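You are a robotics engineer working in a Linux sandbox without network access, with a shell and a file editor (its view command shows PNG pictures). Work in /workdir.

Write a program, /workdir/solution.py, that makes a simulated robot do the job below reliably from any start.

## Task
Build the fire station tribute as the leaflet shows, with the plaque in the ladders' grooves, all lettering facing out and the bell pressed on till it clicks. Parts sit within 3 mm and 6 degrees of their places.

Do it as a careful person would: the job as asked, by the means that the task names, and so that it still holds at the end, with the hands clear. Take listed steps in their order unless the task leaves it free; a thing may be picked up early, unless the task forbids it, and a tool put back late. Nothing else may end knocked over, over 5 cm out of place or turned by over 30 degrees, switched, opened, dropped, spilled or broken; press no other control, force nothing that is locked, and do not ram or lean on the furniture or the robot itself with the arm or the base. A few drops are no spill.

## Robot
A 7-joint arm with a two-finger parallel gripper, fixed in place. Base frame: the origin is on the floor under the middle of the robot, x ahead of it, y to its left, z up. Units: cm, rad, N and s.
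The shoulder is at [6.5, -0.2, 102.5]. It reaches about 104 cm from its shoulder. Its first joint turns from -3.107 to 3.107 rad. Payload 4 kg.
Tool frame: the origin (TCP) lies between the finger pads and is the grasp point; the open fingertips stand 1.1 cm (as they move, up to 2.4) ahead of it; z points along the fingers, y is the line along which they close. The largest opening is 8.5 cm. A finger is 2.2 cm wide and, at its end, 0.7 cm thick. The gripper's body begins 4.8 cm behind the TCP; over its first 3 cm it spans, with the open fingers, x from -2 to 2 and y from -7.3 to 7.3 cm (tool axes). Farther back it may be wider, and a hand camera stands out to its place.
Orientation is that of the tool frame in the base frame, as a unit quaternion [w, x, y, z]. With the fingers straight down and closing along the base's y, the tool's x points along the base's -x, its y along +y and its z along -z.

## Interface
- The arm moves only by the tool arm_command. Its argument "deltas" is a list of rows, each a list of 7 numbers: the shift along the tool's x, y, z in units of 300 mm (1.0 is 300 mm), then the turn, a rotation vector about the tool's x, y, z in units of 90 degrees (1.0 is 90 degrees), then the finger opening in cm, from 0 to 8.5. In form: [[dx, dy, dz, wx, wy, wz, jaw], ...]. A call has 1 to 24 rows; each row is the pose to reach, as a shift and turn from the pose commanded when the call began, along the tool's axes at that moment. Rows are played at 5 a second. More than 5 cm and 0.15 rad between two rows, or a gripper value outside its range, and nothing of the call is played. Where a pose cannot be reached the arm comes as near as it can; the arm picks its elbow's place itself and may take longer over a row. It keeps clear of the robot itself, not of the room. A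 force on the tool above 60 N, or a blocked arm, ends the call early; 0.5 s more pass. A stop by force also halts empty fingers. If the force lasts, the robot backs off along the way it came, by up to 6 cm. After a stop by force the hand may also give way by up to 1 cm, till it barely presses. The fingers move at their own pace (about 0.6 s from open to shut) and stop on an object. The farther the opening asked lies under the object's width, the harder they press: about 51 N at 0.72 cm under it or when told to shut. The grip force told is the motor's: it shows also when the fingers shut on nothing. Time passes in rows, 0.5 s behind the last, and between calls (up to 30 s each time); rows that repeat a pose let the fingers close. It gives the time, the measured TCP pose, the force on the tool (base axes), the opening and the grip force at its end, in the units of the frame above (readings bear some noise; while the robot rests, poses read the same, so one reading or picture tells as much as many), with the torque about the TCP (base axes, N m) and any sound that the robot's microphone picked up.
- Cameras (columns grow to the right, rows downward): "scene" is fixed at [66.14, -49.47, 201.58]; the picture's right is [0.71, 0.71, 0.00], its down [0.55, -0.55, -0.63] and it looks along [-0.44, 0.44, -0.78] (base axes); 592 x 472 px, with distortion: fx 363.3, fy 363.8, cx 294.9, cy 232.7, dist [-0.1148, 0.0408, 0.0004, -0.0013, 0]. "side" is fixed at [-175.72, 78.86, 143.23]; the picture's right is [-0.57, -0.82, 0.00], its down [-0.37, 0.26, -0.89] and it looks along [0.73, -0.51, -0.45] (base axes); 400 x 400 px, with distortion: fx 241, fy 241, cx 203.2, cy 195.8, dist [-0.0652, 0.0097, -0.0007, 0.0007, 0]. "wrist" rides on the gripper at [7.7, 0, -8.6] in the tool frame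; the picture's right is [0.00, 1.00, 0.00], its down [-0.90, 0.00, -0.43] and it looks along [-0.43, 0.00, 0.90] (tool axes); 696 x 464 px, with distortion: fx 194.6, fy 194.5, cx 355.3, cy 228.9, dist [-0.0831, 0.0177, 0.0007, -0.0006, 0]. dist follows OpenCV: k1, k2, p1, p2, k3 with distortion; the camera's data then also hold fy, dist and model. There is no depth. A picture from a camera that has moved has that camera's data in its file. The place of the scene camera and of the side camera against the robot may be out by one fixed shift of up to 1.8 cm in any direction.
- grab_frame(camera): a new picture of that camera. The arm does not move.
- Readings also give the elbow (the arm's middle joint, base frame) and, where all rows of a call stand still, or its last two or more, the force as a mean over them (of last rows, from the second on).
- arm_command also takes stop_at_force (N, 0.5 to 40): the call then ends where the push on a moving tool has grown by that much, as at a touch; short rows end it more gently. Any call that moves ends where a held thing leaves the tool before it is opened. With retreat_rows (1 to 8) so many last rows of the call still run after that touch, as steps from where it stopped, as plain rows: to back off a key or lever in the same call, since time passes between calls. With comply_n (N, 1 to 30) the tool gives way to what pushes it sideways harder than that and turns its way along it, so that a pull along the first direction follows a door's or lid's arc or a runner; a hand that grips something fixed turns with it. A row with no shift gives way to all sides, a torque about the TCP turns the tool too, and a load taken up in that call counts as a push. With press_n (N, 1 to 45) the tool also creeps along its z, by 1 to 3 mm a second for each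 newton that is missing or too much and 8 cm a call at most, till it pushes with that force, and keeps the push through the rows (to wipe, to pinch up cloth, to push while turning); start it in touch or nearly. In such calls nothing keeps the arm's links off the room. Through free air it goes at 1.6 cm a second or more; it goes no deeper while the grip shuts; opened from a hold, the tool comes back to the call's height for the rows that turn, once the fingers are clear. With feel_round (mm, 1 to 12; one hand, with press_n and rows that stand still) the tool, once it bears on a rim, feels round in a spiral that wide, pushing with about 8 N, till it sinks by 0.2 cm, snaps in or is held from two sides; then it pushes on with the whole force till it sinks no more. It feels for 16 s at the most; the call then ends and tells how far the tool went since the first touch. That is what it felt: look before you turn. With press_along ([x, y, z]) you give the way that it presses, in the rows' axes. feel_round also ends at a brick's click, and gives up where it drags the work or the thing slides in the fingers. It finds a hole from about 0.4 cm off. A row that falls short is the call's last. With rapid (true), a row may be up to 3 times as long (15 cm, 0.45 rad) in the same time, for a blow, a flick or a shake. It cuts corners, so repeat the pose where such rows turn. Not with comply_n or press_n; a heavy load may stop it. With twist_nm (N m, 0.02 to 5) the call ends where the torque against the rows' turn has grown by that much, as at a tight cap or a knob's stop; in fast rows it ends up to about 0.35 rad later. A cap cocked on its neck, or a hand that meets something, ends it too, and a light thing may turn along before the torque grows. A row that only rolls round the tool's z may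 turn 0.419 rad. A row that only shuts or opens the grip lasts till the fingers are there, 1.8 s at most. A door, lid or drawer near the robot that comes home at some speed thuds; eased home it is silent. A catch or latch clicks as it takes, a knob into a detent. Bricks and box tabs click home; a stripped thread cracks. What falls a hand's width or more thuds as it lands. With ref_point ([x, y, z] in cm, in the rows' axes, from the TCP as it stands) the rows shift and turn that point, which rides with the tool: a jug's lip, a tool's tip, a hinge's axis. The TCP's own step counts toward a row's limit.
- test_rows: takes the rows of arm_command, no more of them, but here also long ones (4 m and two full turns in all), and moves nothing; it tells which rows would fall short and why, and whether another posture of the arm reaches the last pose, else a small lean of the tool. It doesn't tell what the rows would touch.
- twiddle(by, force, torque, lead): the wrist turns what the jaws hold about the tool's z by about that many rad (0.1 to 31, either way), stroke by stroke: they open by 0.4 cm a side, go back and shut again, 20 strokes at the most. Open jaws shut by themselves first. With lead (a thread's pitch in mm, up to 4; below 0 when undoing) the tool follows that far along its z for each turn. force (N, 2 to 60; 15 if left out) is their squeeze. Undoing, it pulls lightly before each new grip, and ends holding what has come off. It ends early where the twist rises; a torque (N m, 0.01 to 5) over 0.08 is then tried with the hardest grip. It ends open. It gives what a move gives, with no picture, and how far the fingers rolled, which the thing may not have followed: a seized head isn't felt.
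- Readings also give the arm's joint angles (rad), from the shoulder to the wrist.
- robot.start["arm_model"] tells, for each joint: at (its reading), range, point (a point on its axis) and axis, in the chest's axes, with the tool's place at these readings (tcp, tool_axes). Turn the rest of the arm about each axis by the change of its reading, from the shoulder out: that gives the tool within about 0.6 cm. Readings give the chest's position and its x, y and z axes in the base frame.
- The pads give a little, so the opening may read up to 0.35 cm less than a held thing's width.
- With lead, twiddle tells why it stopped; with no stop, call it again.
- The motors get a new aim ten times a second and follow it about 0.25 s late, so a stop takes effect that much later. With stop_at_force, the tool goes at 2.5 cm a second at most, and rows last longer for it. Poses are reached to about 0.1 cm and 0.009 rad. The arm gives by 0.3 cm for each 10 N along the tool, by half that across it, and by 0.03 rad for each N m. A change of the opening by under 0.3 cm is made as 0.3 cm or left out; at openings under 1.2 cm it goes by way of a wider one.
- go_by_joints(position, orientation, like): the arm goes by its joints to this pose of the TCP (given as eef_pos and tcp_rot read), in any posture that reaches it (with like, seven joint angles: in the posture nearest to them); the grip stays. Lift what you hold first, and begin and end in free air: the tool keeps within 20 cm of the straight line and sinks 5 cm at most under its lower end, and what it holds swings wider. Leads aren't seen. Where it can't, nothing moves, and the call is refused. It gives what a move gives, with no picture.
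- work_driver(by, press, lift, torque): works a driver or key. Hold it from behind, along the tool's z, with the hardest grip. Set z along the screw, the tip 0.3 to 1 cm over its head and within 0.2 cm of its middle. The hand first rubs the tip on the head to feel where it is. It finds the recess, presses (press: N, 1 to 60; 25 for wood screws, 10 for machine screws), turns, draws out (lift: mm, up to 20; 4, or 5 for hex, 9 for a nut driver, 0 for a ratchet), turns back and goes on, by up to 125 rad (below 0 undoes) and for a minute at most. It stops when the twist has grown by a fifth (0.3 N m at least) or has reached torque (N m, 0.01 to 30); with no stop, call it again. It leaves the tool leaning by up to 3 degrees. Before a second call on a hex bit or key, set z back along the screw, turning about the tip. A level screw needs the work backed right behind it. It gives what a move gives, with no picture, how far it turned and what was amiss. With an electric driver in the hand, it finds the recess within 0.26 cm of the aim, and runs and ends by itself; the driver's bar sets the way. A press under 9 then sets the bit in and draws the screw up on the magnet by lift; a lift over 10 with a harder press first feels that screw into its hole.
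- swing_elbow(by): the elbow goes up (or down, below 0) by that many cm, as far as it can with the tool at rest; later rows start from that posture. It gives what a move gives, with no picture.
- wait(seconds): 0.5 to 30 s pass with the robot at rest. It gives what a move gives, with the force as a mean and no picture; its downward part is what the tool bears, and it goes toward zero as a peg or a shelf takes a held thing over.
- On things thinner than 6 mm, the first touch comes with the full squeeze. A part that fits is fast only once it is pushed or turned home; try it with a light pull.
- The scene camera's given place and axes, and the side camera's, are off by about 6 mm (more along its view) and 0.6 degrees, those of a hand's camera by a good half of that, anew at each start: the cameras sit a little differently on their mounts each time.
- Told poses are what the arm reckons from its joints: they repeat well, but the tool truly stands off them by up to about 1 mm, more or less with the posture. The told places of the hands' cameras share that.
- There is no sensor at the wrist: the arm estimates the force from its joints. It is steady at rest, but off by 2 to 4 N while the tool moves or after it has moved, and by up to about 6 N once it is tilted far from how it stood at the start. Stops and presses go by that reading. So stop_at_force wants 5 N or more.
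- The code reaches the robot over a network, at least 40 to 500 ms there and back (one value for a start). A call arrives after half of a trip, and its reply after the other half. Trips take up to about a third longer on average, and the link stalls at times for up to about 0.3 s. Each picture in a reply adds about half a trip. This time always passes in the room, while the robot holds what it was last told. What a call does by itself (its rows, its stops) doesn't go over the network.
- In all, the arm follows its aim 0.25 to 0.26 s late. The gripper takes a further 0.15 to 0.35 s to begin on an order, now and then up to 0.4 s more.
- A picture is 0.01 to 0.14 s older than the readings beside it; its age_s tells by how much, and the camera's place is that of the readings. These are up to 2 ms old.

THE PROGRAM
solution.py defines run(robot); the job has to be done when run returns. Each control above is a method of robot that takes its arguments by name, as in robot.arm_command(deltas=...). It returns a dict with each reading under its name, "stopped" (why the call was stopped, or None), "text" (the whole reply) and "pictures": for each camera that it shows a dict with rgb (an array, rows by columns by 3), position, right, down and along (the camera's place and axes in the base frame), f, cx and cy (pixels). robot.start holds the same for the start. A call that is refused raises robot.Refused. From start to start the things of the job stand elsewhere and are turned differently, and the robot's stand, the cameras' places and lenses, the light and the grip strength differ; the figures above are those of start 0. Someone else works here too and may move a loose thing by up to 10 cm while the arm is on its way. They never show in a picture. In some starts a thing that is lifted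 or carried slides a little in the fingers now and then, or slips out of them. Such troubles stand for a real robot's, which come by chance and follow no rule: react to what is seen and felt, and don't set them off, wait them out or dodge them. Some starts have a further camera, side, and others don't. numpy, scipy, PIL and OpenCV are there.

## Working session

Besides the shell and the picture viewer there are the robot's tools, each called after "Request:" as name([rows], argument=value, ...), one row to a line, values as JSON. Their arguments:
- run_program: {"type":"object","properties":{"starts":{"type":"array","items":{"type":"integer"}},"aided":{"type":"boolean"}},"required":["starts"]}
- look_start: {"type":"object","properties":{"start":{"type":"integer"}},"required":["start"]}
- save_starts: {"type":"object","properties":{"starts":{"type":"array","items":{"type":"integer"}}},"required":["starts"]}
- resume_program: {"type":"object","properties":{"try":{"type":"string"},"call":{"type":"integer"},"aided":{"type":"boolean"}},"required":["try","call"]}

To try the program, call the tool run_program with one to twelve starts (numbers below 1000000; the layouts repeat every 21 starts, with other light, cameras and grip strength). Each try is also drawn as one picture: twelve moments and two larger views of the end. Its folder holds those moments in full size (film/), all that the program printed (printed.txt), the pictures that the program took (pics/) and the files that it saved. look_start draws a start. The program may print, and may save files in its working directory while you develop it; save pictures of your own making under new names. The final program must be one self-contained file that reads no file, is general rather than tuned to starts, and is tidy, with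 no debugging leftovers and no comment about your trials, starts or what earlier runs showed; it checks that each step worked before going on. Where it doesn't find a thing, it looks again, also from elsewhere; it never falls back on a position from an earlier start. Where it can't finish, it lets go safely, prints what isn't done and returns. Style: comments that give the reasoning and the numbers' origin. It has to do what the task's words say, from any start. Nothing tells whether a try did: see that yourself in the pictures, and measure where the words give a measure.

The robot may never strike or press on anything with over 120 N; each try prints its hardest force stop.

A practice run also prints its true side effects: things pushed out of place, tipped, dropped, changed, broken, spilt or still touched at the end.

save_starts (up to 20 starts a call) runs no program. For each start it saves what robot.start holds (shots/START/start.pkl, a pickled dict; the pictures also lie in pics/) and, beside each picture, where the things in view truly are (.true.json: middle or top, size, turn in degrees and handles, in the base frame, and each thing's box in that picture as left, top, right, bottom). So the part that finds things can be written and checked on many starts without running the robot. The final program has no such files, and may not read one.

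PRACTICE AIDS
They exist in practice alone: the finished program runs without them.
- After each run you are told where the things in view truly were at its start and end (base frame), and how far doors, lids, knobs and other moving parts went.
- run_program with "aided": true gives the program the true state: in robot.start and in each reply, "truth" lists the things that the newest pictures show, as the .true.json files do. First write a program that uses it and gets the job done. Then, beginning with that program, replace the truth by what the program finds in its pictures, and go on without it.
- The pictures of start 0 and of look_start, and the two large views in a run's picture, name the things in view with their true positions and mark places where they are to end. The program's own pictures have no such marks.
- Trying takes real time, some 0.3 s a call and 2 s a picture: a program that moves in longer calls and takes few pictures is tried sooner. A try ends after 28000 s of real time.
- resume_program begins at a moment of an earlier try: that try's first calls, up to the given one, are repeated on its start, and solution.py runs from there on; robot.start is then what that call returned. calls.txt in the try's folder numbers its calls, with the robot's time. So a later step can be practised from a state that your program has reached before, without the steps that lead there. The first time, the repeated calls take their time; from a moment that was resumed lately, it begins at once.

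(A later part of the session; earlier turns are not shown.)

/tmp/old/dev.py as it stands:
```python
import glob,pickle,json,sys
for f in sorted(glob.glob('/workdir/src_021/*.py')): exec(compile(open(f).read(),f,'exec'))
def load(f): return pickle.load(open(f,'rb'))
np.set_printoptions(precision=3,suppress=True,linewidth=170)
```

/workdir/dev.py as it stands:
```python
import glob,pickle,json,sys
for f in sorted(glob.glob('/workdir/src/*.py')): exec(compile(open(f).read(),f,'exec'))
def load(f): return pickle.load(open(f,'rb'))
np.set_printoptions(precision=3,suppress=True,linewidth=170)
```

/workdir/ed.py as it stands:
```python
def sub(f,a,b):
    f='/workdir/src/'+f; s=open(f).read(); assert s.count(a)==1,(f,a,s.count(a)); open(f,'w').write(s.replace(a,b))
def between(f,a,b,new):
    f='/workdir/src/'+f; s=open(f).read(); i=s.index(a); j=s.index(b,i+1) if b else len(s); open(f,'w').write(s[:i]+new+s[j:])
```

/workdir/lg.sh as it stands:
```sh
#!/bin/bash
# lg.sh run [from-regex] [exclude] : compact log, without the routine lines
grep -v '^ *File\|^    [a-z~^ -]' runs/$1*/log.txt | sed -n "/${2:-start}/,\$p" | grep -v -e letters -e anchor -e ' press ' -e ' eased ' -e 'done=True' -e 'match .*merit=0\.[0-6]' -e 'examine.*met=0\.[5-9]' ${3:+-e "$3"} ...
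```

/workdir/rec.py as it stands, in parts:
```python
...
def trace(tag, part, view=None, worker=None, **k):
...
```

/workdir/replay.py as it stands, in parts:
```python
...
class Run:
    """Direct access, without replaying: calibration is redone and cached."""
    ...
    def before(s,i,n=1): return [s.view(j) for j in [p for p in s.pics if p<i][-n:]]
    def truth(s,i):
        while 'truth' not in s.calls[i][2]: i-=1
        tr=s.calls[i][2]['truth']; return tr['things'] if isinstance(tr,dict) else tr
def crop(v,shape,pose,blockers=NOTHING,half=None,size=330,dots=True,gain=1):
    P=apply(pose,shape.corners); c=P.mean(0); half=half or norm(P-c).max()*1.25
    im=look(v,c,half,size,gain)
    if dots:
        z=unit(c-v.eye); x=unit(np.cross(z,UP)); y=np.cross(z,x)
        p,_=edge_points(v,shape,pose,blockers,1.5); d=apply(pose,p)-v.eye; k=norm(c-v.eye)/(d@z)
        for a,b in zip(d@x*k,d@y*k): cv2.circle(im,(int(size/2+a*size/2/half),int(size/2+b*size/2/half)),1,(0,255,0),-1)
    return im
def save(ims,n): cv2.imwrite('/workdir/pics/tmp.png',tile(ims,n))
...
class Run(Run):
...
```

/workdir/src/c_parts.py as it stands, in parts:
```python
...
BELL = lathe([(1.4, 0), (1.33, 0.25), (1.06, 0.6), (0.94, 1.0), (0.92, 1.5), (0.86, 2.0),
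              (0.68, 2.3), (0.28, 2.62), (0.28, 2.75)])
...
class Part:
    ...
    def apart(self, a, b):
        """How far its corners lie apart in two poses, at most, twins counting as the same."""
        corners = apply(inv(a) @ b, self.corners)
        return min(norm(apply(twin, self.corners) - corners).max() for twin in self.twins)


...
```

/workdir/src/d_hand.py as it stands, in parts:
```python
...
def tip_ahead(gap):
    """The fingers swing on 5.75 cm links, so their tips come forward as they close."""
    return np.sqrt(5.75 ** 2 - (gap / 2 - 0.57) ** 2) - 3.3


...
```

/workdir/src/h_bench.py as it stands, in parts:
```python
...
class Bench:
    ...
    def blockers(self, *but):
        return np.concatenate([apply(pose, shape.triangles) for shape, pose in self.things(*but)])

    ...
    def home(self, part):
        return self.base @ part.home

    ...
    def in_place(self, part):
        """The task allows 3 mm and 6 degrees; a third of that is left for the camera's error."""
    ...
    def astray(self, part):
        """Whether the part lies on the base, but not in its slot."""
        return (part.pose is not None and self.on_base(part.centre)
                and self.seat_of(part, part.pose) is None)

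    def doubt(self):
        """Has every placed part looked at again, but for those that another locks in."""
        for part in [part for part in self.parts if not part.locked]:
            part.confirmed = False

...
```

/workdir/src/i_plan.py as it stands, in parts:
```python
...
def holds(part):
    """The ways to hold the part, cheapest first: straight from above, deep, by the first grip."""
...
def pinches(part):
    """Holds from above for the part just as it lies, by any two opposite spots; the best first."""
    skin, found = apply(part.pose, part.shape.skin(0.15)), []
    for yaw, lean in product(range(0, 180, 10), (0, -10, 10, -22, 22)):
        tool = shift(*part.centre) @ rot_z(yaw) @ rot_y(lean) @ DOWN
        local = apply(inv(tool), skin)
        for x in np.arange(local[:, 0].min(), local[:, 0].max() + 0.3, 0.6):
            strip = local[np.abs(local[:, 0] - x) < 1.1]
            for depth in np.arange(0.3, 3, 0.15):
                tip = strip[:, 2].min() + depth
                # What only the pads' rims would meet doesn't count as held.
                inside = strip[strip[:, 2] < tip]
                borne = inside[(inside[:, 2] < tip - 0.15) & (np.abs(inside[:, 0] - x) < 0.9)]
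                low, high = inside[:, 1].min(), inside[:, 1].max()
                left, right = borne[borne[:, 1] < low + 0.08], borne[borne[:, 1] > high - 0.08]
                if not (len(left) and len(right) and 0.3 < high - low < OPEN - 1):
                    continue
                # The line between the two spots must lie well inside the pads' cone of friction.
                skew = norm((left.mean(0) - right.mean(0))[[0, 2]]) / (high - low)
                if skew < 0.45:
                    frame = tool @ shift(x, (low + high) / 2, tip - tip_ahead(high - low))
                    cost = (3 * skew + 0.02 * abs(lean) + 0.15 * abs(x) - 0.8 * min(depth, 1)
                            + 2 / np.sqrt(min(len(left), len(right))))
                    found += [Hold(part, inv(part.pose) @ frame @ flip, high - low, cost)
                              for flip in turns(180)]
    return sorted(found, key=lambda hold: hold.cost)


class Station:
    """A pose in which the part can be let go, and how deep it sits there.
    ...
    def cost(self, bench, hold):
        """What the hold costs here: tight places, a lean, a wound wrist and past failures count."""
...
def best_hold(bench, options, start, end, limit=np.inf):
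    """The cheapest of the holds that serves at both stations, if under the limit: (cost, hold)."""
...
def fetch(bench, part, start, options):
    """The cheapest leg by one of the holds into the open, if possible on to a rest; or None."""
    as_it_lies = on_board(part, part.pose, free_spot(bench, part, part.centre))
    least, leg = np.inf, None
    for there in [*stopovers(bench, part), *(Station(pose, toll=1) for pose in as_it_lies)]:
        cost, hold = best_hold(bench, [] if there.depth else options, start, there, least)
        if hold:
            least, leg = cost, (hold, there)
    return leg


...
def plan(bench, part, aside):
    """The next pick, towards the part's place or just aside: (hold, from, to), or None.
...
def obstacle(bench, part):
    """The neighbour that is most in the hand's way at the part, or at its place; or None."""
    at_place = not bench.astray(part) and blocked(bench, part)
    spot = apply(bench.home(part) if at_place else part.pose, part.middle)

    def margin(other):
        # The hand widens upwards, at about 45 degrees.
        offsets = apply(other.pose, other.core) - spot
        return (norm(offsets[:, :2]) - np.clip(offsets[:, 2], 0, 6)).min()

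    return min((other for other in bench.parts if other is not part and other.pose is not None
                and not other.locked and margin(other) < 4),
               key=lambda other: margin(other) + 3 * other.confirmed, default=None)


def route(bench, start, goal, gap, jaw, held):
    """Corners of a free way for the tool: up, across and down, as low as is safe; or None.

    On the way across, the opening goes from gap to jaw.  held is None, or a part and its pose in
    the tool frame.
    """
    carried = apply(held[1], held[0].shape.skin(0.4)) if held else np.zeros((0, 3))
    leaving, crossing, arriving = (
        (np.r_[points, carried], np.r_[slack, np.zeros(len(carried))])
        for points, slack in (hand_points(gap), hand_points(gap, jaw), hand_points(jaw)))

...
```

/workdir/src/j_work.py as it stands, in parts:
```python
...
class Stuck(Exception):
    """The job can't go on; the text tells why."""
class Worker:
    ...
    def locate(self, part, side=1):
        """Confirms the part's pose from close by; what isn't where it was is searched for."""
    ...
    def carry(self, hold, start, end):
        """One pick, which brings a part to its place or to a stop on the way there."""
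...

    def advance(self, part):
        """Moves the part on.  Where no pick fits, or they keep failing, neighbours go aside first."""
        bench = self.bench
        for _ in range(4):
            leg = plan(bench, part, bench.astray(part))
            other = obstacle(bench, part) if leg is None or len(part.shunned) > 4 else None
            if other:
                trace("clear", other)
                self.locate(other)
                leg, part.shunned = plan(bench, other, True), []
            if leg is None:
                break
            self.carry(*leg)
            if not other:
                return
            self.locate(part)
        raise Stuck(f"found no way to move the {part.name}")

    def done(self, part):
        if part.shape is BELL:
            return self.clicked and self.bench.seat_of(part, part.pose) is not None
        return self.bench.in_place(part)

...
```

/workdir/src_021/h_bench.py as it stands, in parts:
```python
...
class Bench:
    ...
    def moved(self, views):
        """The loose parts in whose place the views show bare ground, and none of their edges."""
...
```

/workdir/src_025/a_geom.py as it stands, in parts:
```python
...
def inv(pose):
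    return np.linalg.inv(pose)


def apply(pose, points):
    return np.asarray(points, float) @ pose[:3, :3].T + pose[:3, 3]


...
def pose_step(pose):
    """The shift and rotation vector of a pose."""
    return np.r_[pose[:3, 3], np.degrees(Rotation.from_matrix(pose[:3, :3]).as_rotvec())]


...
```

```bash
cd /workdir && for s in 61 66 67; do echo "== $s"; W=130 ./lg.sh 026_start$s start 'hover\|lower\|grip \|before\|examine\|event' | grep -v ' plan .*final' | head -50; done
```

```text
== 61
 18 start met=.61
 38 digit 2 match err[.09 .01 -.07] yaw0 tilt0 score=.64 met=.66 shade=.79 merit=1.07 up=[0 0 1.]
 38 digit 4 match err[-43.05 43.73 -.07] yaw106 tilt0 score=.64 met=.41 shade=.79 merit=.82 up=[0 0 1.]
 38 beam match err[.1 -.01 -.07] yaw180 tilt0 score=.61 met=.69 shade=.99 merit=1.14 up=[0 0 1.]
 38 black match err[-9.86 -9.87 -.07] yaw-0 tilt0 score=.63 met=.75 shade=.0 merit=1.0 up=[0 0 1.]
 38 gold match err[.04 .03 -.07] yaw-0 tilt0 score=.63 met=.75 shade=.88 merit=1.17 up=[0 0 1.]
 38 white match err[-4.86 -4.97 -.07] yaw-0 tilt0 score=.63 met=.75 shade=.22 merit=1.04 up=[0 0 1.]
 38 digit 4 match err[-45.55 28.84 -.07] yaw89 tilt0 score=.51 met=.34 shade=.77 merit=.7 up=[0 0 1.]
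 38 black match err[-4.91 -4.9 -.07] yaw-180 tilt0 score=.56 met=.64 shade=.01 merit=.86 up=[0 0 1.]
 38 gold match err[4.99 5. -.07] yaw-180 tilt0 score=.56 met=.64 shade=.13 merit=.89 up=[0 0 1.]
 38 white match err[.09 0 -.07] yaw-180 tilt0 score=.56 met=.64 shade=.56 merit=.97 up=[0 0 1.]
 38 hydrant match err[.23 -.17 -.02] yaw-120 tilt0 score=.76 met=.59 shade=.86 merit=1.06 up=[0 0 1.]
 38 bell match err[-3.51 15.73 -.09] yaw87 tilt0 score=.54 met=.37 shade=.92 merit=.77 up=[0 0 1.]
 38 black match err[.07 .07 -.07] yaw-180 tilt0 score=.58 met=.58 shade=.54 merit=.92 up=[0 0 1.]
 38 gold match err[9.97 9.97 -.07] yaw-180 tilt0 score=.58 met=.58 shade=.11 merit=.84 up=[0 0 1.]
 38 white match err[5.07 4.97 -.07] yaw-180 tilt0 score=.58 met=.58 shade=.11 merit=.84 up=[0 0 1.]
 38 bell match err[.09 .02 -.09] yaw75 tilt0 score=.68 met=.51 shade=.93 merit=.97 up=[0 0 1.]
 38 left ladder match err[.07 .01 -.07] yaw-1 tilt0 score=.49 met=.53 shade=.73 merit=.99 up=[0 0 1.]
 38 right ladder match err[.07 .01 -.07] yaw-1 tilt0 score=.49 met=.53 shade=.73 merit=.99 up=[0 0 1.]
 38 plaque match err[.13 0 -.07] yaw0 tilt0 score=.59 met=.5 shade=.74 merit=.89 up=[0 0 1.]
 38 left ladder match err[.08 0 -.07] yaw-1 tilt0 score=.52 met=.52 shade=.68 merit=.98 up=[0 0 1.]
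 38 right ladder match err[.08 0 -.07] yaw-1 tilt0 score=.52 met=.52 shade=.68 merit=.98 up=[0 0 1.]
 38 digit 4 match err[.13 -.03 -.07] yaw0 tilt0 score=.65 met=.6 shade=.87 merit=1.03 up=[0 0 1.]
 42 black seen err[.04 .05 -.07] yaw-0 tilt0 off=[0 0 1.] done=False
 51 black sabotage share=.5 z=84.95
 53 black dropped z=10.12
 74 black match err[.08 .09 -.07] yaw179 tilt0 score=.59 met=.57 shade=.78 merit=.96 up=[0 0 -1.]
 74 black match err[-3.75 7.4 -.11] yaw-150 tilt0 score=.43 met=.59 shade=.02 merit=.77 up=[.03 .27 .96]
 78 black upright upright=.58 inverted=.72
 78 black seen err[.1 -.01 -.07] yaw-0 tilt0 off=[0 0 1.] done=False
 100 black upright upright=.7 inverted=.32
 104 gold seen err[.04 .04 -.07] yaw0 tilt0 off=[0 0 1.] done=False
 132 white seen err[.1 -.02 -.07] yaw-0 tilt0 off=[0 0 1.] done=False
 158 digit 2 seen err[.07 .01 -.07] yaw0 tilt0 off=[0 0 1.] done=False
 184 digit 4 seen err[.14 -.03 -.07] yaw0 tilt0 off=[0 0 1.] done=False
 210 hydrant seen err[.23 -.17 -.02] yaw-124 tilt0 off=[0 0 1.] done=False
 219 hydrant sabotage share=1 z=86.94
 221 hydrant dropped z=12.12
 242 hydrant match err[.02 -.23 -.01] yaw6 tilt92 score=.87 met=.52 shade=.85 merit=1.03 up=[-.95 .3 -.02]
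 246 black upright upright=.67 inverted=.38
 268 hydrant seen err[.05 -.21 -.02] yaw6 tilt92 off=[-.91 .42 -.03] done=False
 268 hydrant plan w=2.44 tip=[.38 -.22 3.7 ] lean=[32, 48] to=aslant up=[-.19 .09 .98]
 283 square joints=[-27.39 50.48 -29.28 107.77 -48.01 35.81 -46.58]
 290 hydrant seen err[.22 -.19 -.02] yaw119 tilt0 off=[0 0 1.] done=False
 318 left ladder seen err[.07 -.04 -.07] yaw-1 tilt0 off=[0 0 1.] done=False
 341 right ladder seen err[.08 -.03 -.07] yaw1 tilt0 off=[0 0 1.] done=False
 350 right ladder sabotage share=.63 z=91.05
 352 right ladder dropped z=16.24
 373 right ladder match err[.1 .06 -.07] yaw-0 tilt90 score=.41 met=.74 shade=.65 merit=1.15 up=[0 -1. 0]
 377 black upright upright=.68 inverted=.29
== 66
 18 start met=.6
 38 black match err[-9.95 -9.93 -.07] yaw180 tilt0 score=.6 met=.76 shade=.0 merit=1.0 up=[0 0 1.]
 38 gold match err[-.05 -.03 -.07] yaw180 tilt0 score=.6 met=.76 shade=.9 merit=1.18 up=[0 0 1.]
 38 white match err[-4.95 -4.93 -.07] yaw180 tilt0 score=.6 met=.76 shade=.15 merit=1.03 up=[0 0 1.]
 38 digit 4 match err[-8.23 19.36 .13] yaw66 tilt38 score=.49 met=.35 shade=.83 merit=.71 up=[0 0 1.]
 38 bell match err[-20.56 28.75 -.09] yaw123 tilt0 score=.53 met=.33 shade=.83 merit=.71 up=[0 0 1.]
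 38 black match err[-4.99 -4.96 -.07] yaw-180 tilt0 score=.6 met=.75 shade=.02 merit=.99 up=[0 0 1.]
 38 gold match err[4.91 4.94 -.07] yaw-180 tilt0 score=.6 met=.75 shade=.13 merit=1.01 up=[0 0 1.]
 38 white match err[.01 .04 -.07] yaw-180 tilt0 score=.6 met=.75 shade=.46 merit=1.08 up=[0 0 1.]
 38 black match err[-.02 0 -.07] yaw0 tilt0 score=.56 met=.6 shade=.54 merit=.93 up=[0 0 1.]
 38 gold match err[9.88 9.9 -.07] yaw0 tilt0 score=.56 met=.6 shade=.14 merit=.85 up=[0 0 1.]
 38 white match err[4.98 5. -.07] yaw0 tilt0 score=.56 met=.6 shade=.1 merit=.84 up=[0 0 1.]
 38 digit 2 match err[.02 -.03 -.07] yaw-1 tilt0 score=.63 met=.67 shade=.74 merit=1.07 up=[0 0 1.]
 38 digit 4 match err[-5.14 20.73 .13] yaw107 tilt38 score=.61 met=.37 shade=.71 merit=.75 up=[0 0 1.]
 38 hydrant match err[-.19 .22 -.02] yaw-118 tilt0 score=.77 met=.59 shade=.84 merit=1.06 up=[0 0 1.]
 38 bell match err[-6.95 31.51 -.1 ] yaw170 tilt0 score=.54 met=.34 shade=.88 merit=.73 up=[0 0 1.]
 38 bell match err[.09 -.02 -.1 ] yaw-18 tilt0 score=.66 met=.56 shade=.98 merit=1.02 up=[0 0 1.]
 38 left ladder match err[-.03 .04 -.08] yaw-1 tilt0 score=.47 met=.54 shade=.69 merit=.99 up=[0 0 1.]
 38 right ladder match err[-.03 .04 -.08] yaw-1 tilt0 score=.47 met=.54 shade=.69 merit=.99 up=[0 0 1.]
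 38 plaque match err[.02 -.05 -.08] yaw-180 tilt0 score=.6 met=.54 shade=.74 merit=.93 up=[0 0 1.]
 38 left ladder match err[.01 .05 -.08] yaw-1 tilt0 score=.51 met=.48 shade=.72 merit=.95 up=[0 0 1.]
 38 right ladder match err[.01 .05 -.08] yaw-1 tilt0 score=.51 met=.48 shade=.72 merit=.95 up=[0 0 1.]
 38 beam match err[-.04 -.06 -.08] yaw180 tilt0 score=.59 met=.64 shade=.92 merit=1.06 up=[0 0 1.]
 38 digit 4 match err[.04 .01 0 ] yaw-1 tilt38 score=.72 met=.55 shade=.99 merit=1.04 up=[.35 .55 .76]
 38 digit 4 match err[39.92 -3.95 2.46] yaw157 tilt38 score=.44 met=.48 shade=.39 merit=.74 up=[.18 -.98 -.09]
 42 black seen err[-.04 -.05 -.07] yaw-1 tilt0 off=[0 0 1.] done=False
 68 gold seen err[-.06 -.01 -.07] yaw0 tilt0 off=[0 0 1.] done=False
 77 gold sabotage share=1 z=84.75
 79 gold dropped z=9.93
 100 gold match err[-.06 .03 -.07] yaw0 tilt0 score=.7 met=.68 shade=.42 merit=1.04 up=[0 0 1.]
 100 gold match err[-9.54 22.17 -.53] yaw-2 tilt0 score=.41 met=.48 shade=.46 merit=.74 up=[-.03 -.24 .97]
 108 gold upright upright=.97 inverted=.42
 113 white seen err[0 .04 -.07] yaw0 tilt0 off=[0 0 1.] done=False
 133 white gauge err[-.03 -.04 -.07] yaw0 tilt0 d=[-.05 -.1 0 0 0 -.16]
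 165 gold upright upright=.96 inverted=.44
 175 digit 2 seen err[.02 -.03 -.07] yaw-0 tilt0 off=[0 0 1.] done=False
 184 digit 2 sabotage share=.5 z=84.1
 186 digit 2 dropped z=9.28
 207 digit 2 match err[-.01 -.04 -.07] yaw0 tilt0 score=.78 met=.71 shade=.76 merit=1.17 up=[0 0 1.]
 215 gold upright upright=.97 inverted=.43
 224 digit 2 seen err[-.03 -.06 -.07] yaw-0 tilt0 off=[0 0 1.] done=False
 233 digit 2 dropped z=9.71
 254 hydrant moved shade=.05 seen=6.1
 254 digit 2 match err[-9.51 8.01 -1.86] yaw-155 tilt0 score=.82 met=.39 shade=.86 merit=.89 up=[-.02 -.96 -.28]
 254 hydrant match err[.04 0 -.02] yaw1 tilt0 score=.84 met=.59 shade=.88 merit=1.1 up=[0 0 1.]
 254 digit 2 match err[.03 -.05 -.07] yaw-0 tilt0 score=.73 met=.61 shade=.56 merit=1.02 up=[0 0 1.]
 258 digit 2 seen err[.05 -.01 -.07] yaw-0 tilt0 off=[0 0 1.] done=False
 258 digit 2 plan w=3.4 tip=[0 0 .35] lean=[0, 0] to=board up=[0 0 1.]
 281 gold upright upright=.97 inverted=.43
 291 digit 2 seen err[.02 -.05 -.07] yaw-0 tilt0 off=[0 0 1.] done=False
== 67
 17 start met=.69
 37 black match err[-9.79 -9.99 -.04] yaw180 tilt0 score=.58 met=.55 shade=.0 merit=.78 up=[0 0 1.]
 37 gold match err[.11 -.09 -.04] yaw180 tilt0 score=.58 met=.55 shade=.98 merit=.97 up=[0 0 1.]
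 37 white match err[-4.89 -4.99 -.04] yaw180 tilt0 score=.58 met=.55 shade=.1 merit=.8 up=[0 0 1.]
 37 digit 4 match err[-13.64 -3.16 -.04] yaw-50 tilt0 score=.5 met=.34 shade=.85 merit=.71 up=[0 0 1.]
 37 black match err[-4.83 -5.08 -.04] yaw180 tilt0 score=.62 met=.64 shade=.01 merit=.89 up=[0 0 1.]
 37 gold match err[5.07 4.82 -.04] yaw180 tilt0 score=.62 met=.64 shade=.21 merit=.93 up=[0 0 1.]
 37 white match err[.07 -.08 -.04] yaw180 tilt0 score=.62 met=.64 shade=.43 merit=.98 up=[0 0 1.]
 37 black match err[.1 -.14 -.04] yaw180 tilt0 score=.57 met=.48 shade=.5 merit=.81 up=[0 0 1.]
 37 gold match err[10 9.76 -.04] yaw180 tilt0 score=.57 met=.48 shade=.14 merit=.73 up=[0 0 1.]
 37 white match err[5. 4.86 -.04] yaw180 tilt0 score=.57 met=.48 shade=.12 merit=.73 up=[0 0 1.]
 37 hydrant match err[.26 -.26 .01] yaw127 tilt0 score=.73 met=.44 shade=.85 merit=.9 up=[0 0 1.]
 37 digit 4 match err[.14 -.17 -.04] yaw1 tilt0 score=.6 met=.53 shade=.91 merit=.95 up=[0 0 1.]
 37 digit 2 match err[.05 -.11 -.04] yaw0 tilt0 score=.63 met=.63 shade=.92 merit=1.07 up=[0 0 1.]
 37 digit 4 match err[-10.9 -11.5 -.04] yaw-100 tilt0 score=.62 met=.37 shade=.91 merit=.8 up=[0 0 1.]
 37 bell match err[-5.27 9.77 -.06] yaw-167 tilt0 score=.55 met=.33 shade=.9 merit=.73 up=[0 0 1.]
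 37 bell match err[.07 -.1 -.07] yaw-108 tilt0 score=.68 met=.5 shade=1.0 merit=.97 up=[0 0 1.]
 37 beam match err[.06 -.11 -.04] yaw180 tilt0 score=.6 met=.6 shade=1.0 merit=1.04 up=[0 0 1.]
 37 left ladder match err[.23 -.22 -.04] yaw1 tilt0 score=.49 met=.42 shade=.73 merit=.88 up=[0 0 1.]
 37 right ladder match err[.23 -.22 -.04] yaw1 tilt0 score=.49 met=.42 shade=.73 merit=.88 up=[0 0 1.]
 37 plaque match err[.07 0 -.04] yaw-0 tilt0 score=.58 met=.38 shade=.68 merit=.75 up=[0 0 1.]
 37 left ladder match err[.16 -.22 -.04] yaw1 tilt0 score=.46 met=.44 shade=.65 merit=.87 up=[0 0 1.]
 37 right ladder match err[.16 -.22 -.04] yaw1 tilt0 score=.46 met=.44 shade=.65 merit=.87 up=[0 0 1.]
 41 black seen err[.04 -.12 -.04] yaw-0 tilt0 off=[0 0 1.] done=False
 50 black sabotage share=1 z=84.9
 52 black dropped z=10.04
 73 black match err[29.26 -18.09 1.66] yaw20 tilt0 score=.61 met=.52 shade=.01 merit=.77 up=[1. 0 0]
 73 black match err[.09 -.29 -.04] yaw-0 tilt0 score=.4 met=.56 shade=.36 merit=.79 up=[0 0 1.]
 77 black upright upright=.76 inverted=.29
 81 gold seen err[.06 -.11 -.04] yaw-0 tilt0 off=[0 0 1.] done=False
 106 white seen err[.02 -.05 -.04] yaw-0 tilt0 off=[0 0 1.] done=False
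 140 digit 2 seen err[.05 -.1 -.04] yaw0 tilt0 off=[0 0 1.] done=False
 167 digit 4 seen err[.05 -.08 -.04] yaw-0 tilt0 off=[0 0 1.] done=False
 198 hydrant seen err[.2 -.2 .01] yaw118 tilt0 off=[0 0 1.] done=False
 207 hydrant sabotage share=.88 z=87.1
 209 hydrant dropped z=12.23
 230 hydrant match err[.36 -.37 .07] yaw180 tilt69 score=.77 met=.33 shade=.86 merit=.81 up=[-.67 -.74 .03]
 234 hydrant seen err[.21 -.42 .21] yaw-174 tilt69 off=[-.73 -.67 .13] done=False
 234 hydrant plan w=5.68 tip=[.47 .11 2.64] lean=[0, 0] to=board up=[-.73 -.67 .13]
 258 hydrant match err[.16 -.57 .32] yaw139 tilt69 score=.74 met=.33 shade=.85 merit=.74 up=[.94 -.24 .25]
 262 hydrant lost lost=['hydrant']
 281 hydrant match err[.33 -.21 .13] yaw-14 tilt69 score=.74 met=.36 shade=.89 merit=.71 up=[-.83 .52 .2 ]
 286 hydrant lost lost=['hydrant']
 310 hydrant seen err[-.07 -.4 .2 ] yaw151 tilt69 off=[.93 -.3 .21] done=False
 310 hydrant plan w=2.44 tip=[-.06 .11 3.73] lean=[57, 30] to=board up=[0 0 1.]
 329 black upright upright=.69 inverted=.38
 351 hydrant seen err[.02 -.39 .01] yaw125 tilt0 off=[0 0 1.] done=False
 373 hydrant doubt err[.02 -.36 .01] yaw118 tilt0 off=[.01 -.04 0 .01 0 -5.19]
 377 hydrant seen err[-.02 -.39 .01] yaw119 tilt0 off=[0 0 1.] done=False
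 395 black upright upright=.62 inverted=.2
```

```bash
cd /workdir && W=150 ./lg.sh 026_start65 'beam.*sabotage' 'hover\|lower\|grip \|before' | head -70; cat replay.py
```

```text
 503 beam sabotage share=.53 z=89.92
 505 beam dropped z=14.97
 507 square joints=[20 52.31 -55.12 67.09 41.6 79.81 53. ]
 528 beam match err[.01 .01 -.05] yaw180 tilt90 score=.82 met=.78 shade=.92 merit=1.29 up=[0 1. 0]
 536 gold upright upright=.97 inverted=.36
 549 digit 4 examine met=.34 shade=.79
 549 digit 4 doubt err[-.06 -.22 -.45] yaw3 tilt0 off=[-.3 .02 0 0 -.01 -6.26]
 553 digit 4 seen err[.01 -.02 -.05] yaw-0 tilt0 off=[0 0 1.] done=False
 553 digit 4 plan w=3.48 tip=[.57 -.04 .96] lean=[22, 22] to=board up=[0 0 1.]
 575 gold upright upright=.95 inverted=.36
 589 digit 4 seen err[-.02 -.03 -.05] yaw-0 tilt0 off=[0 0 1.] done=False
 589 right ladder clear 
 593 right ladder plan w=1 tip=[0 0 7.6] lean=[0, 0] to=board up=[0 0 1.]
 612 plaque clear 
 616 plaque examine met=.27 shade=.09
 616 plaque lost lost=['plaque']
 635 plaque match err[-.04 .12 -.14] yaw-1 tilt90 score=.74 met=.67 shade=.12 merit=.99 up=[.01 -1. -.03]
 640 plaque upright upright=.2 inverted=.88
 640 plaque plan w=6.22 tip=[0 .1 2.24] lean=[0, 0] to=board up=[0 -1. 0]
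 659 digit 4 plan w=3.4 tip=[.42 0 .6 ] lean=[0, 0] to=final up=[0 0 1.]
 685 gold upright upright=.96 inverted=.34
 711 right ladder seen err[.01 .02 -.05] yaw2 tilt0 off=[0 0 1.] done=False
 711 right ladder plan w=1 tip=[0 0 7.6] lean=[0, 0] to=final up=[0 0 1.]
 739 plaque upright upright=.2 inverted=.89
 739 plaque seen err[-.02 .08 -.05] yaw-0 tilt90 off=[0 -1. 0] done=False
 739 plaque plan w=6.1 tip=[0 -.15 -.06] lean=[15, 15] to=board up=[0 -1. 0]
 758 plaque upright upright=.2 inverted=.89
 758 plaque seen err[-.05 .12 -.05] yaw-1 tilt90 off=[0 -1. 0] done=False
 758 plaque plan w=6.1 tip=[0 -.42 .05] lean=[30, 30] to=board up=[0 -1. 0]
 776 plaque upright upright=.86 inverted=.2
 776 plaque seen err[.02 .09 -.05] yaw-1 tilt90 off=[0 -1. 0] done=False
 776 plaque plan w=6.1 tip=[0 -.42 4.05] lean=[30, 60] to=slot up=[0 0 1.]
 784 plaque noroute 
 784 plaque noroute 
 789 plaque gauge err[.21 -.29 -.05] yaw-0 tilt1 d=[-.04 .45 0 0 0 .25]
 827 event heard=None stopped=stopped in row 2: it sank and bears again, or is held from two sides; guard=None
 827 plaque feel height=.07 off=[.16 .3 .08 1.52 -.07 -.37]
 829 square joints=[46.7 68.41 51.51 127.31 35.29 -89.5 -39.42]
 837 plaque upright upright=.92 inverted=.31
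 837 plaque seen err[-.02 .11 .29] yaw-0 tilt3 off=[.01 .02 1. ] done=False
 837 plaque plan w=.4 tip=[0 0 5.2] lean=[1, 0] to=final up=[0 0 1.]
 864 plaque upright upright=.82 inverted=.21
 869 beam seen err[0 .01 -.05] yaw180 tilt90 off=[0 1. 0] done=False
 869 beam plan w=1.4 tip=[-2.2 .55 .7 ] lean=[0, 45] to=aslant up=[0 .71 .71]
 889 beam seen err[-.02 -.04 -.05] yaw179 tilt0 off=[0 0 1.] done=False
 889 beam plan w=1.8 tip=[0 0 .3] lean=[0, 0] to=final up=[0 0 1.]
 915 bell seen err[.03 -.03 -.08] yaw128 tilt0 off=[0 0 1.] done=False
 915 bell plan w=1.86 tip=[0 0 .9] lean=[0, 0] to=final up=[0 0 1.]
 945 event heard=snap stopped= guard=None
 962 gold upright upright=.96 inverted=.35
"""Offline helpers: views and truth-based bench from a recorded run."""
from truth import *
from ba import overlay, look, rect
exec(open('/workdir/rec.py').read().replace('real_run = run','real_run = globals().get("run")'))
import dev; dev.trace=trace
class End(BaseException): pass
class Fake:
    class Refused(Exception): pass
    def __init__(s,run,stop=None,strict=True):
        s.calls=load(glob.glob(f'runs/{run}*/calls.pkl')[0]); s.i=0; s.stop=stop or len(s.calls); s.start=s.un(s.calls[0][2]); s.strict=strict
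    def un(s,o):
        o=dict(o); o['pictures']={c:dict(p,rgb=cv2.imdecode(p['rgb'],1)) for c,p in (o.get('pictures') or {}).items()}; return o
    def __getattr__(s,name):
        def call(**k):
            s.i+=1
            if s.i>=s.stop: raise End('stop')
            n,a,o=s.calls[s.i]
            if n!=name: raise End(f'diverged at {s.i}: {n} vs {name}')
            return s.un(o)
        return call
def replay(run,stop=None,echo=False):
    STATE.update(keep=True,echo=echo); f=Fake(run,stop)
    try: real_run(Recorder(f))
    except End as e: print(e)
    return STATE['w']
class Run:
    """Direct access, without replaying: calibration is redone and cached."""
    def __init__(s,run):
        s.f=Fake(run); s.dir=glob.glob(f'runs/{run}*')[0]; s.calls=s.f.calls
        s.pics=[i for i,c in enumerate(s.calls) if c[0]=='grab_frame']
        try: s.off,s.base=load(s.dir+'/cal.pkl')
        except Exception:
            w=replay(run,int(open(s.dir+'/log.txt').readline().split()[0])+1); s.off,s.base=w.offset,w.bench.base; pickle.dump((s.off,s.base),open(s.dir+'/cal.pkl','wb'))
        s.bench=Bench(s.base)
    def view(s,i):
        o=s.f.un(s.calls[i][2]); v=View(o['pictures']['wrist']); j=i
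        while 'finger_gap' not in s.calls[j][2]: j-=1
        v.gap=round(min(max(s.calls[j][2]['finger_gap'],0),OPEN),1); v.fingers=apply(v.tool,(pads(v.gap)+links(v.gap)).triangles)
        v.camera=v.told@s.off; v.layers=classify(v,s.bench.board); return v
    def before(s,i,n=1): return [s.view(j) for j in [p for p in s.pics if p<i][-n:]]
    def truth(s,i):
        while 'truth' not in s.calls[i][2]: i-=1
        tr=s.calls[i][2]['truth']; return tr['things'] if isinstance(tr,dict) else tr
def crop(v,shape,pose,blockers=NOTHING,half=None,size=330,dots=True,gain=1):
    P=apply(pose,shape.corners); c=P.mean(0); half=half or norm(P-c).max()*1.25
    im=look(v,c,half,size,gain)
    if dots:
        z=unit(c-v.eye); x=unit(np.cross(z,UP)); y=np.cross(z,x)
        p,_=edge_points(v,shape,pose,blockers,1.5); d=apply(pose,p)-v.eye; k=norm(c-v.eye)/(d@z)
        for a,b in zip(d@x*k,d@y*k): cv2.circle(im,(int(size/2+a*size/2/half),int(size/2+b*size/2/half)),1,(0,255,0),-1)
    return im
def save(ims,n): cv2.imwrite('/workdir/pics/tmp.png',tile(ims,n))
def restore(run,n=None,tag=None):
    M=load(glob.glob(f'runs/{run}*/marks.pkl')[0]); m=[m for m in M if (n is None or m['n']<=n) and (tag is None or m['tag']==tag)][-1]
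    b=Bench(m['base']); b.board=m['board']; b.leaflet=m['leaflet']
    for p,s in zip(b.parts,m['parts']): p.pose,p.stand_pose,p.face,p.fallen=s
    return b,m
class Run(Run):
    def __init__(s,run,n=None,tag=None):
        s.f=Fake(run); s.calls=s.f.calls; s.pics=[i for i,c in enumerate(s.calls) if c[0]=='grab_frame']
        s.bench,s.m=restore(run,n,tag); s.off=s.m['offset']; s.part=next((p for p in s.bench.parts if p.name==s.m['part']),None)
```

```bash
cd /workdir && grep -n '^ 5[2-5][0-9] ' runs/026_start65*/log.txt | cut -c1-170 | head -50; cat > q.py <<'E'
from replay import *
r=Run('026_start65',553,'seen'); b=r.bench; p=r.part
print(p.name, pose_step(inv(b.home(p))@p.pose), b.in_place(p), p.fallen)
ims=[]
for v in r.before(554,4):
    ims.append(crop(v,p.shape,p.pose,b.blockers(p),half=5))
save(ims,4)
for t in r.truth(553): print(t['name'][:30], np.round(t['centre'],2), t['yaw'], t['tilt'])
E
python q.py
```

```text
267: 528              anchor   met=[0.64 0.69] d=[ 0.01 -0.01 -0.01 -0.09 -0.01  0.07 -0.01 -0.  ]
268: 528 beam         match    err[ 0.01  0.01 -0.05] yaw180 tilt90 score=0.82 met=0.78 shade=0.92 merit=1.29 up=[0. 1. 0.]
269: 528 beam         match    err[ 2.69 20.3  10.65] yaw-128 tilt90 score=-0.02 met=0.4 shade=0.09 merit=0.41 up=[-0.  0.  1.]
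270: 532              anchor   met=[0.76 0.75] d=[ 0.03 -0.03 -0.   -0.07  0.13 -0.05 -0.   -0.12]
271: 532 black name p examine  met=0.67 shade=0.59
272: 532 black name p letters  front=14.0 back=4.0
273: 532 black name p seen     err[ 0.06 -0.04 -0.05] yaw-0 tilt0 off=[-0.04 -0.04  0.    0.01 -0.   -0.07] done=True
274: 536              anchor   met=[0.74 0.77] d=[-0.02  0.03  0.    0.04 -0.02  0.09 -0.03  0.04]
275: 536 gold name pl examine  met=0.85 shade=0.3
276: 536 gold name pl letters  front=14.83 back=4.0
277: 536 gold name pl upright  upright=0.97 inverted=0.36
278: 536 gold name pl seen     err[-0.    0.06 -0.05] yaw-0 tilt0 off=[ 0.02  0.02  0.   -0.   -0.01 -0.17] done=True
279: 541              anchor   met=[0.64 0.67] d=[-0.04  0.01  0.02 -0.02 -0.03 -0.03 -0.02  0.  ]
280: 541 white name p examine  met=0.91 shade=0.48
281: 541 white name p letters  front=12.85 back=4.0
282: 541 white name p seen     err[-0.08 -0.   -0.05] yaw-0 tilt1 off=[-0.    0.02  0.   -0.01 -0.    0.1 ] done=True
283: 545              anchor   met=[0.67 0.7 ] d=[-0.04 -0.06  0.01  0.12  0.01  0.01 -0.03 -0.02]
284: 545 digit 2      examine  met=0.76 shade=0.87
285: 545 digit 2      seen     err[-0.04  0.04 -0.05] yaw-0 tilt0 off=[-0.07  0.02  0.   -0.   -0.01 -0.01] done=True
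286: 549              anchor   met=[0.69 0.76] d=[ 0.03 -0.    0.   -0.03 -0.01 -0.05 -0.02  0.07]
287: 549 digit 4      examine  met=0.34 shade=0.79
288: 549 digit 4      doubt    err[-0.06 -0.22 -0.45] yaw3 tilt0 off=[-0.3   0.02  0.    0.   -0.01 -6.26]
289: 553              anchor   met=[0.66 0.73] d=[-0.02  0.03  0.   -0.04  0.06  0.01  0.01 -0.1 ]
290: 553 digit 4      examine  met=0.8 shade=0.88
291: 553 digit 4      seen     err[ 0.01 -0.02 -0.05] yaw-0 tilt0 off=[-0. -0.  1.] done=False
292: 553 digit 4      plan     w=3.48 tip=[ 0.57 -0.04  0.96] lean=[22, 22] to=board up=[0. 0. 1.]
293: 557 digit 4      before   err[-0.02 -0.04 -0.05] yaw-1 tilt0 met=0.73 w=3.48 kind=pinch lean=21.97
digit 4 [-0.44  0.21  0.4  -0.   -0.01 -9.23] False True
black name plate [41.6 48.2 76.9] -105.0 0
gold name plate [43.7 40.8 76.9] -45.0 0
white name plate [51.  38.9 76.9] 15.0 1
gold number two block [44.9 44.4 78.2] -45.0 0
gold number four block [47.  42.5 78.6] -54.0 0
grooved model ladder [52.9 44.6 81.3] 135.0 0
grooved model ladder [47.3 50.1 81.3] -45.0 0
finished plaque [50.1 47.4 81.6] -45.0 0
red top beam [47.4 26.9 75.8] 83.0 90
yellow model hydrant [44.  48.7 80. ] -165.0 0
gold model bell [55.5 18.  76.3] 95.0 0
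blue project board [46.2 43.4 75.1] -45.0 0
large red hexagon base [49.  46.2 76.4] -45.0 0
leaflet [66.7 67.7 87.3] -40.0 0
```

```bash
cd /workdir && W=170 ./lg.sh 026_start64 'hydrant.*sabotage' 'hover\|lower' | head -30; cat > q.py <<'E'
from replay import *
for run in ('026_start64','026_start67'):
    M=load(glob.glob(f'runs/{run}*/marks.pkl')[0])
    n=[m['n'] for m in M if m['tag']=='plan' and m['part']=='hydrant'][1]
    r=Run(run,n,'plan'); b=r.bench; p=r.part
    print(run,n,p.pose[:3,2],apply(inv(b.board),p.centre))
    st=Station(p.pose)
    P=pinches(p); k=0
    for h in P:
        c=st.cost(b,h)
        if c<np.inf:
            print(round(h.width,2),round(h.cost,2),round(c,2),apply(h.frame,[0,0,tip_ahead(h.width)]), (p.pose@h.frame)[:3,2]); k+=1
            if k>14: break
    print('proper',sum(st.cost(b,h)<np.inf for h in holds(p)))
E
python q.py
```

```text
 295 hydrant sabotage share=.33 z=86.93
 297 hydrant dropped z=12.06
 318 hydrant match err[-.08 .18 -.03] yaw177 tilt92 score=.82 met=.41 shade=.89 merit=.92 up=[.12 -.99 -.08]
 326 gold upright upright=.95 inverted=.52
 331 white upright upright=.89 inverted=.4
 344 hydrant seen err[.1 -.07 0 ] yaw-0 tilt92 off=[-.9 .43 -.03] done=False
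 344 hydrant plan w=5.67 tip=[.45 -1.21 2.83] lean=[0, 0] to=board up=[-.9 .43 -.03]
 349 hydrant before err[.07 -.07 .01] yaw-0 tilt92 met=.45 w=5.67 kind=pinch lean=.21
 352 hydrant grip gap=5.64 width=5.67
 354 event heard=None stopped=stopped in row 16: the held thing left the tool; the commanded pose is guard=None
 354 hydrant dropped z=8.64
 355 event heard=thud, thud stopped= guard=None
 383 gold upright upright=.93 inverted=.47
 388 white upright upright=.86 inverted=.38
 396 hydrant lost lost=['hydrant']
 415 hydrant lost lost=['hydrant']
 434 hydrant lost lost=['hydrant']
 453 hydrant lost lost=['hydrant']
 472 hydrant lost lost=['hydrant']
 491 hydrant STUCK why=can't find the hydrant
 496 hydrant moved shade=.02 seen=1.0
 496 left ladder lost lost=['hydrant']
 519 left ladder seen err[.03 .01 -.03] yaw-2 tilt0 off=[0 0 1.] done=False
 519 left ladder plan w=1 tip=[0 0 7.6] lean=[0, 0] to=final up=[0 0 1.]
 524 left ladder before err[.05 -.02 -.03] yaw-1 tilt0 met=.51 w=1 kind=grip lean=.3
 527 left ladder grip gap=1.0 width=1
Traceback (most recent call last):
ValueError: matmul: Input operand 1 does not have enough dimensions (has 0, gufunc core with signature (n?,k),(k,m?)->(n?,m?) requires 1)

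026_start64 344 [ 0.99 -0.15 -0.03] [-25.83  13.39   1.23]
5.67 -0.16 0.08 [ 0.72 -1.34  2.84] [ 0. -0. -1.]
5.67 -0.16 0.38 [ 0.72 -1.34  2.84] [ 0. -0. -1.]
5.67 -0.16 0.03 [ 0.58 -1.28  2.84] [ 0. -0. -1.]
5.67 -0.16 0.34 [ 0.58 -1.28  2.84] [ 0. -0. -1.]
5.67 -0.14 0.0 [ 0.45 -1.21  2.83] [ 0. -0. -1.]
5.67 -0.14 0.31 [ 0.45 -1.21  2.83] [ 0. -0. -1.]
5.67 -0.12 0.0 [ 0.31 -1.15  2.83] [ 0. -0. -1.]
5.67 -0.12 0.31 [ 0.31 -1.15  2.83] [ 0. -0. -1.]
5.67 -0.07 0.0 [ 0.18 -1.08  2.83] [ 0. -0. -1.]
5.67 -0.07 0.31 [ 0.18 -1.08  2.83] [ 0. -0. -1.]
5.67 -0.06 0.09 [ 1.12 -0.1   2.64] [ 0.    0.17 -0.98]
5.67 -0.06 0.4 [ 1.12 -0.1   2.64] [ 0.    0.17 -0.98]
2.61 -0.05 0.25 [ 0.43 -0.21  0.72] [ 0.  0. -1.]
2.61 -0.05 0.23 [ 0.43 -0.21  0.72] [ 0.  0. -1.]
5.69 -0.04 0.06 [ 0.94 -0.22  2.71] [ 0.06  0.16 -0.98]
proper 0
026_start67 234 [-0.07  0.99  0.13] [-6.23  2.94  4.65]
5.68 -0.28 0.03 [0.47 0.11 2.64] [ 0. -0. -1.]
5.68 -0.28 0.32 [0.47 0.11 2.64] [ 0. -0. -1.]
5.68 -0.28 0.07 [0.58 0.21 2.62] [ 0. -0. -1.]
5.68 -0.28 0.36 [0.58 0.21 2.62] [ 0. -0. -1.]
5.68 -0.27 0.03 [0.36 0.01 2.66] [ 0. -0. -1.]
5.68 -0.27 0.32 [0.36 0.01 2.66] [ 0. -0. -1.]
5.68 -0.25 0.0 [ 0.25 -0.09  2.67] [ 0. -0. -1.]
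5.68 -0.25 0.3 [ 0.25 -0.09  2.67] [ 0. -0. -1.]
5.68 -0.19 0.0 [ 0.14 -0.19  2.69] [ 0. -0. -1.]
5.68 -0.19 0.3 [ 0.14 -0.19  2.69] [ 0. -0. -1.]
5.66 -0.18 0.03 [0.05 0.56 2.65] [ 0. -0. -1.]
5.66 -0.18 0.1 [0.05 0.56 2.65] [ 0. -0. -1.]
5.66 -0.18 0.07 [0.16 0.66 2.63] [ 0. -0. -1.]
5.66 -0.18 0.15 [0.16 0.66 2.63] [ 0. -0. -1.]
5.66 -0.18 0.07 [0.27 0.76 2.61] [ 0. -0. -1.]
proper 0
```

```bash
cd /workdir && rm -rf src_026 && cp -r src src_026 && cat > q.py <<'E'
from ed import *
sub('src/h_bench.py','''    def doubt(self):''','''    def topmost(self, part):
        """The part, or else what has to come off before it can be moved."""
        lock = part.lock
        if lock and lock.pose is not None and lock.apart(lock.pose, self.home(lock)) < 1:
            return self.topmost(lock)
        return part

    def doubt(self):''')
between('src/i_plan.py','''    return min((other for other in bench.parts if other is not part''','''

def route(''','''    def rank(other):
        # What has been built is undone last.
        return margin(other) + 3 * bench.in_place(other) + 3 * (bench.topmost(other) is not other)

    return min((other for other in bench.parts if other is not part and other.pose is not None
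                and margin(other) < 4), key=rank, default=None)
''')
sub('src/i_plan.py','''        cost, hold = best_hold(bench, [] if there.depth else options, start, there, least)
''','''        # Only what comes out of a slot is held exactly enough to go straight into a stand.
        fitting = not there.depth or (start.depth and there.stand)
        cost, hold = best_hold(bench, options if fitting else [], start, there, least)
''')
sub('src/i_plan.py','''    """The cheapest leg by one of the holds into the open, if possible on to a rest; or None."""''','''    """The cheapest leg by one of the holds out of the way, if possible on to a rest; or None."""''')
sub('src/i_plan.py','''                    cost = (3 * skew + 0.02 * abs(lean) + 0.15 * abs(x) - 0.8 * min(depth, 1)
                            + 2 / np.sqrt(min(len(left), len(right))))''','''                    cost = (3 * skew + 0.02 * abs(lean) + 0.15 * abs(x) - 0.8 * min(depth, 1)
                            + 0.15 * (high - low) + 2 / np.sqrt(min(len(left), len(right))))''')
between('src/j_work.py','''    def advance(self, part):''','''    def done(self, part):''','''    def advance(self, part):
        """Moves the part on; if no pick fits, or they keep failing, neighbours go aside first."""
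        bench = self.bench
        for _ in range(6):
            leg = plan(bench, part, bench.astray(part))
            hemmed_in = leg is None or len(part.shunned) > 4
            other = bench.topmost(hemmed_in and obstacle(bench, part) or part)
            if other is not part:
                trace("clear", other)
                if other.shape is BELL and self.done(other):
                    break                       # it would take the beam along
                self.locate(other)
                leg, part.shunned = plan(bench, other, True), []
            if leg is None:
                break
            self.carry(*leg)
            if other is part:
                return
            self.locate(part)
        raise Stuck(f"found no way to move the {part.name}")

''')
E
cat ed.py; python q.py; sed -n '/^def obstacle/,/^def route/p' src/i_plan.py; awk 'length>100 && !/trace\(/ {print FILENAME": "FNR": "length}' src/*.py
```

```text
def sub(f,a,b):
    f='/workdir/src/'+f; s=open(f).read(); assert s.count(a)==1,(f,a,s.count(a)); open(f,'w').write(s.replace(a,b))
def between(f,a,b,new):
    f='/workdir/src/'+f; s=open(f).read(); i=s.index(a); j=s.index(b,i+1) if b else len(s); open(f,'w').write(s[:i]+new+s[j:])
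def obstacle(bench, part):
    """The neighbour that is most in the hand's way at the part, or at its place; or None."""
    at_place = not bench.astray(part) and blocked(bench, part)
    spot = apply(bench.home(part) if at_place else part.pose, part.middle)

    def margin(other):
        # The hand widens upwards, at about 45 degrees.
        offsets = apply(other.pose, other.core) - spot
        return (norm(offsets[:, :2]) - np.clip(offsets[:, 2], 0, 6)).min()

    return min((other for other in bench.parts if other is not part and other.pose is not None
                and not other.locked and margin(other) < 4),
               key=lambda other: margin(other) + 3 * other.confirmed, default=None)


def route(bench, start, goal, gap, jaw, held):
src/d_hand.py: 48: 103
src/f_base.py: 42: 103
src/g_find.py: 78: 102
src/g_find.py: 112: 101
src/g_find.py: 213: 105
src/g_find.py: 214: 103
src/h_bench.py: 175: 101
src/h_bench.py: 176: 102
src/h_bench.py: 178: 101
src/j_work.py: 40: 102
src/j_work.py: 247: 102
src/j_work.py: 265: 104
src/j_work.py: 290: 101
src/j_work.py: 393: 102Traceback (most recent call last):
  File "/workdir/q.py", line 2, in <module>
    sub('src/h_bench.py','''    def doubt(self):''','''    def topmost(self, part):
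    ~~~^^^^^^^^^^^^^^^^^^^^^^^^^^^^^^^^^^^^^^^^^^^^^^^^^^^^^^^^^^^^^^^^^^^^^^^^^^^^
            """The part, or else what has to come off before it can be moved."""
            ^^^^^^^^^^^^^^^^^^^^^^^^^^^^^^^^^^^^^^^^^^^^^^^^^^^^^^^^^^^^^^^^^^^^
    ...<4 lines>...
    
    
        def doubt(self):''')
        ^^^^^^^^^^^^^^^^^^^^
  File "/workdir/ed.py", line 2, in sub
    f='/workdir/src/'+f; s=open(f).read(); assert s.count(a)==1,(f,a,s.count(a)); open(f,'w').write(s.replace(a,b))
                           ~~~~^^^
FileNotFoundError: [Errno 2] No such file or directory: '/workdir/src/src/h_bench.py'
```

```bash
cd /workdir && sed -i "s#'src/#'#g" q.py && python q.py && sed -n '/^def obstacle/,/^def route/p' src/i_plan.py && for l in d_hand:48 f_base:42 g_find:78 g_find:112 g_find:213 g_find:214 h_bench:182 h_bench:183 h_bench:185 j_work:40 j_work:247 j_work:265 j_work:290; do sed -n "${l#*:}p" src/${l%:*}.py; done
```

```text
def obstacle(bench, part):
    """The neighbour that is most in the hand's way at the part, or at its place; or None."""
    at_place = not bench.astray(part) and blocked(bench, part)
    spot = apply(bench.home(part) if at_place else part.pose, part.middle)

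    def margin(other):
        # The hand widens upwards, at about 45 degrees.
        offsets = apply(other.pose, other.core) - spot
        return (norm(offsets[:, :2]) - np.clip(offsets[:, 2], 0, 6)).min()

    def rank(other):
        # What has been built is undone last.
        return margin(other) + 3 * bench.in_place(other) + 3 * (bench.topmost(other) is not other)

    return min((other for other in bench.parts if other is not part and other.pose is not None
                and margin(other) < 4), key=rank, default=None)


def route(bench, start, goal, gap, jaw, held):
    gaps = np.linspace(gap, then, 2 + int(abs(then - gap) / 1.5)) if then not in (None, gap) else [gap]
    """The base's rough pose, or None; the hand looks at the spots, and round them, from that level."""
        x, y, z = (np.arange(a, b, CELL) for a, b in zip(self.low, np.r_[np.add(spot, half), height]))
        patches = [cells[labels == label][:, :2] for label in range(1, count) if label not in border]
        option, met = fit([view], shape, shift(*way * along) @ pose, [0.12, 0.12, 0, 0, 0, 3], (2, 1, 1))
        results.append((met + fit([view], across, option, [0] * 6, (1,))[1] - 0.06 * abs(way), option))
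                # What has fallen may have rolled on since, or have been taken for the wrong side up.
                rests = [(inv(self.board) @ pose, 5)] + [(side, 2) for side in ANY_SIDE] * part.fallen
                            for _, guess in ground.guesses(part, part.shape, patch, [rest], 0, count)
        arm.move(drawn_in(shift(z=max(0, self.bench.board[2, 3] + height - arm.aim[2, 3])) @ arm.aim))
        sunk, sunk_met = fit([view], shape, shift(z=-0.3) @ pose, [0, 0, 0.15, 0, 0, 0], (3, 2, 1, 1))
            view.fingers = np.r_[view.fingers, apply(view.tool @ self.grasp, self.held.shape.triangles)]
                arm.play([arm.aim] * 2, press_n=10, feel_round=3, press_along=list(-arm.pose[2, :3]))
```

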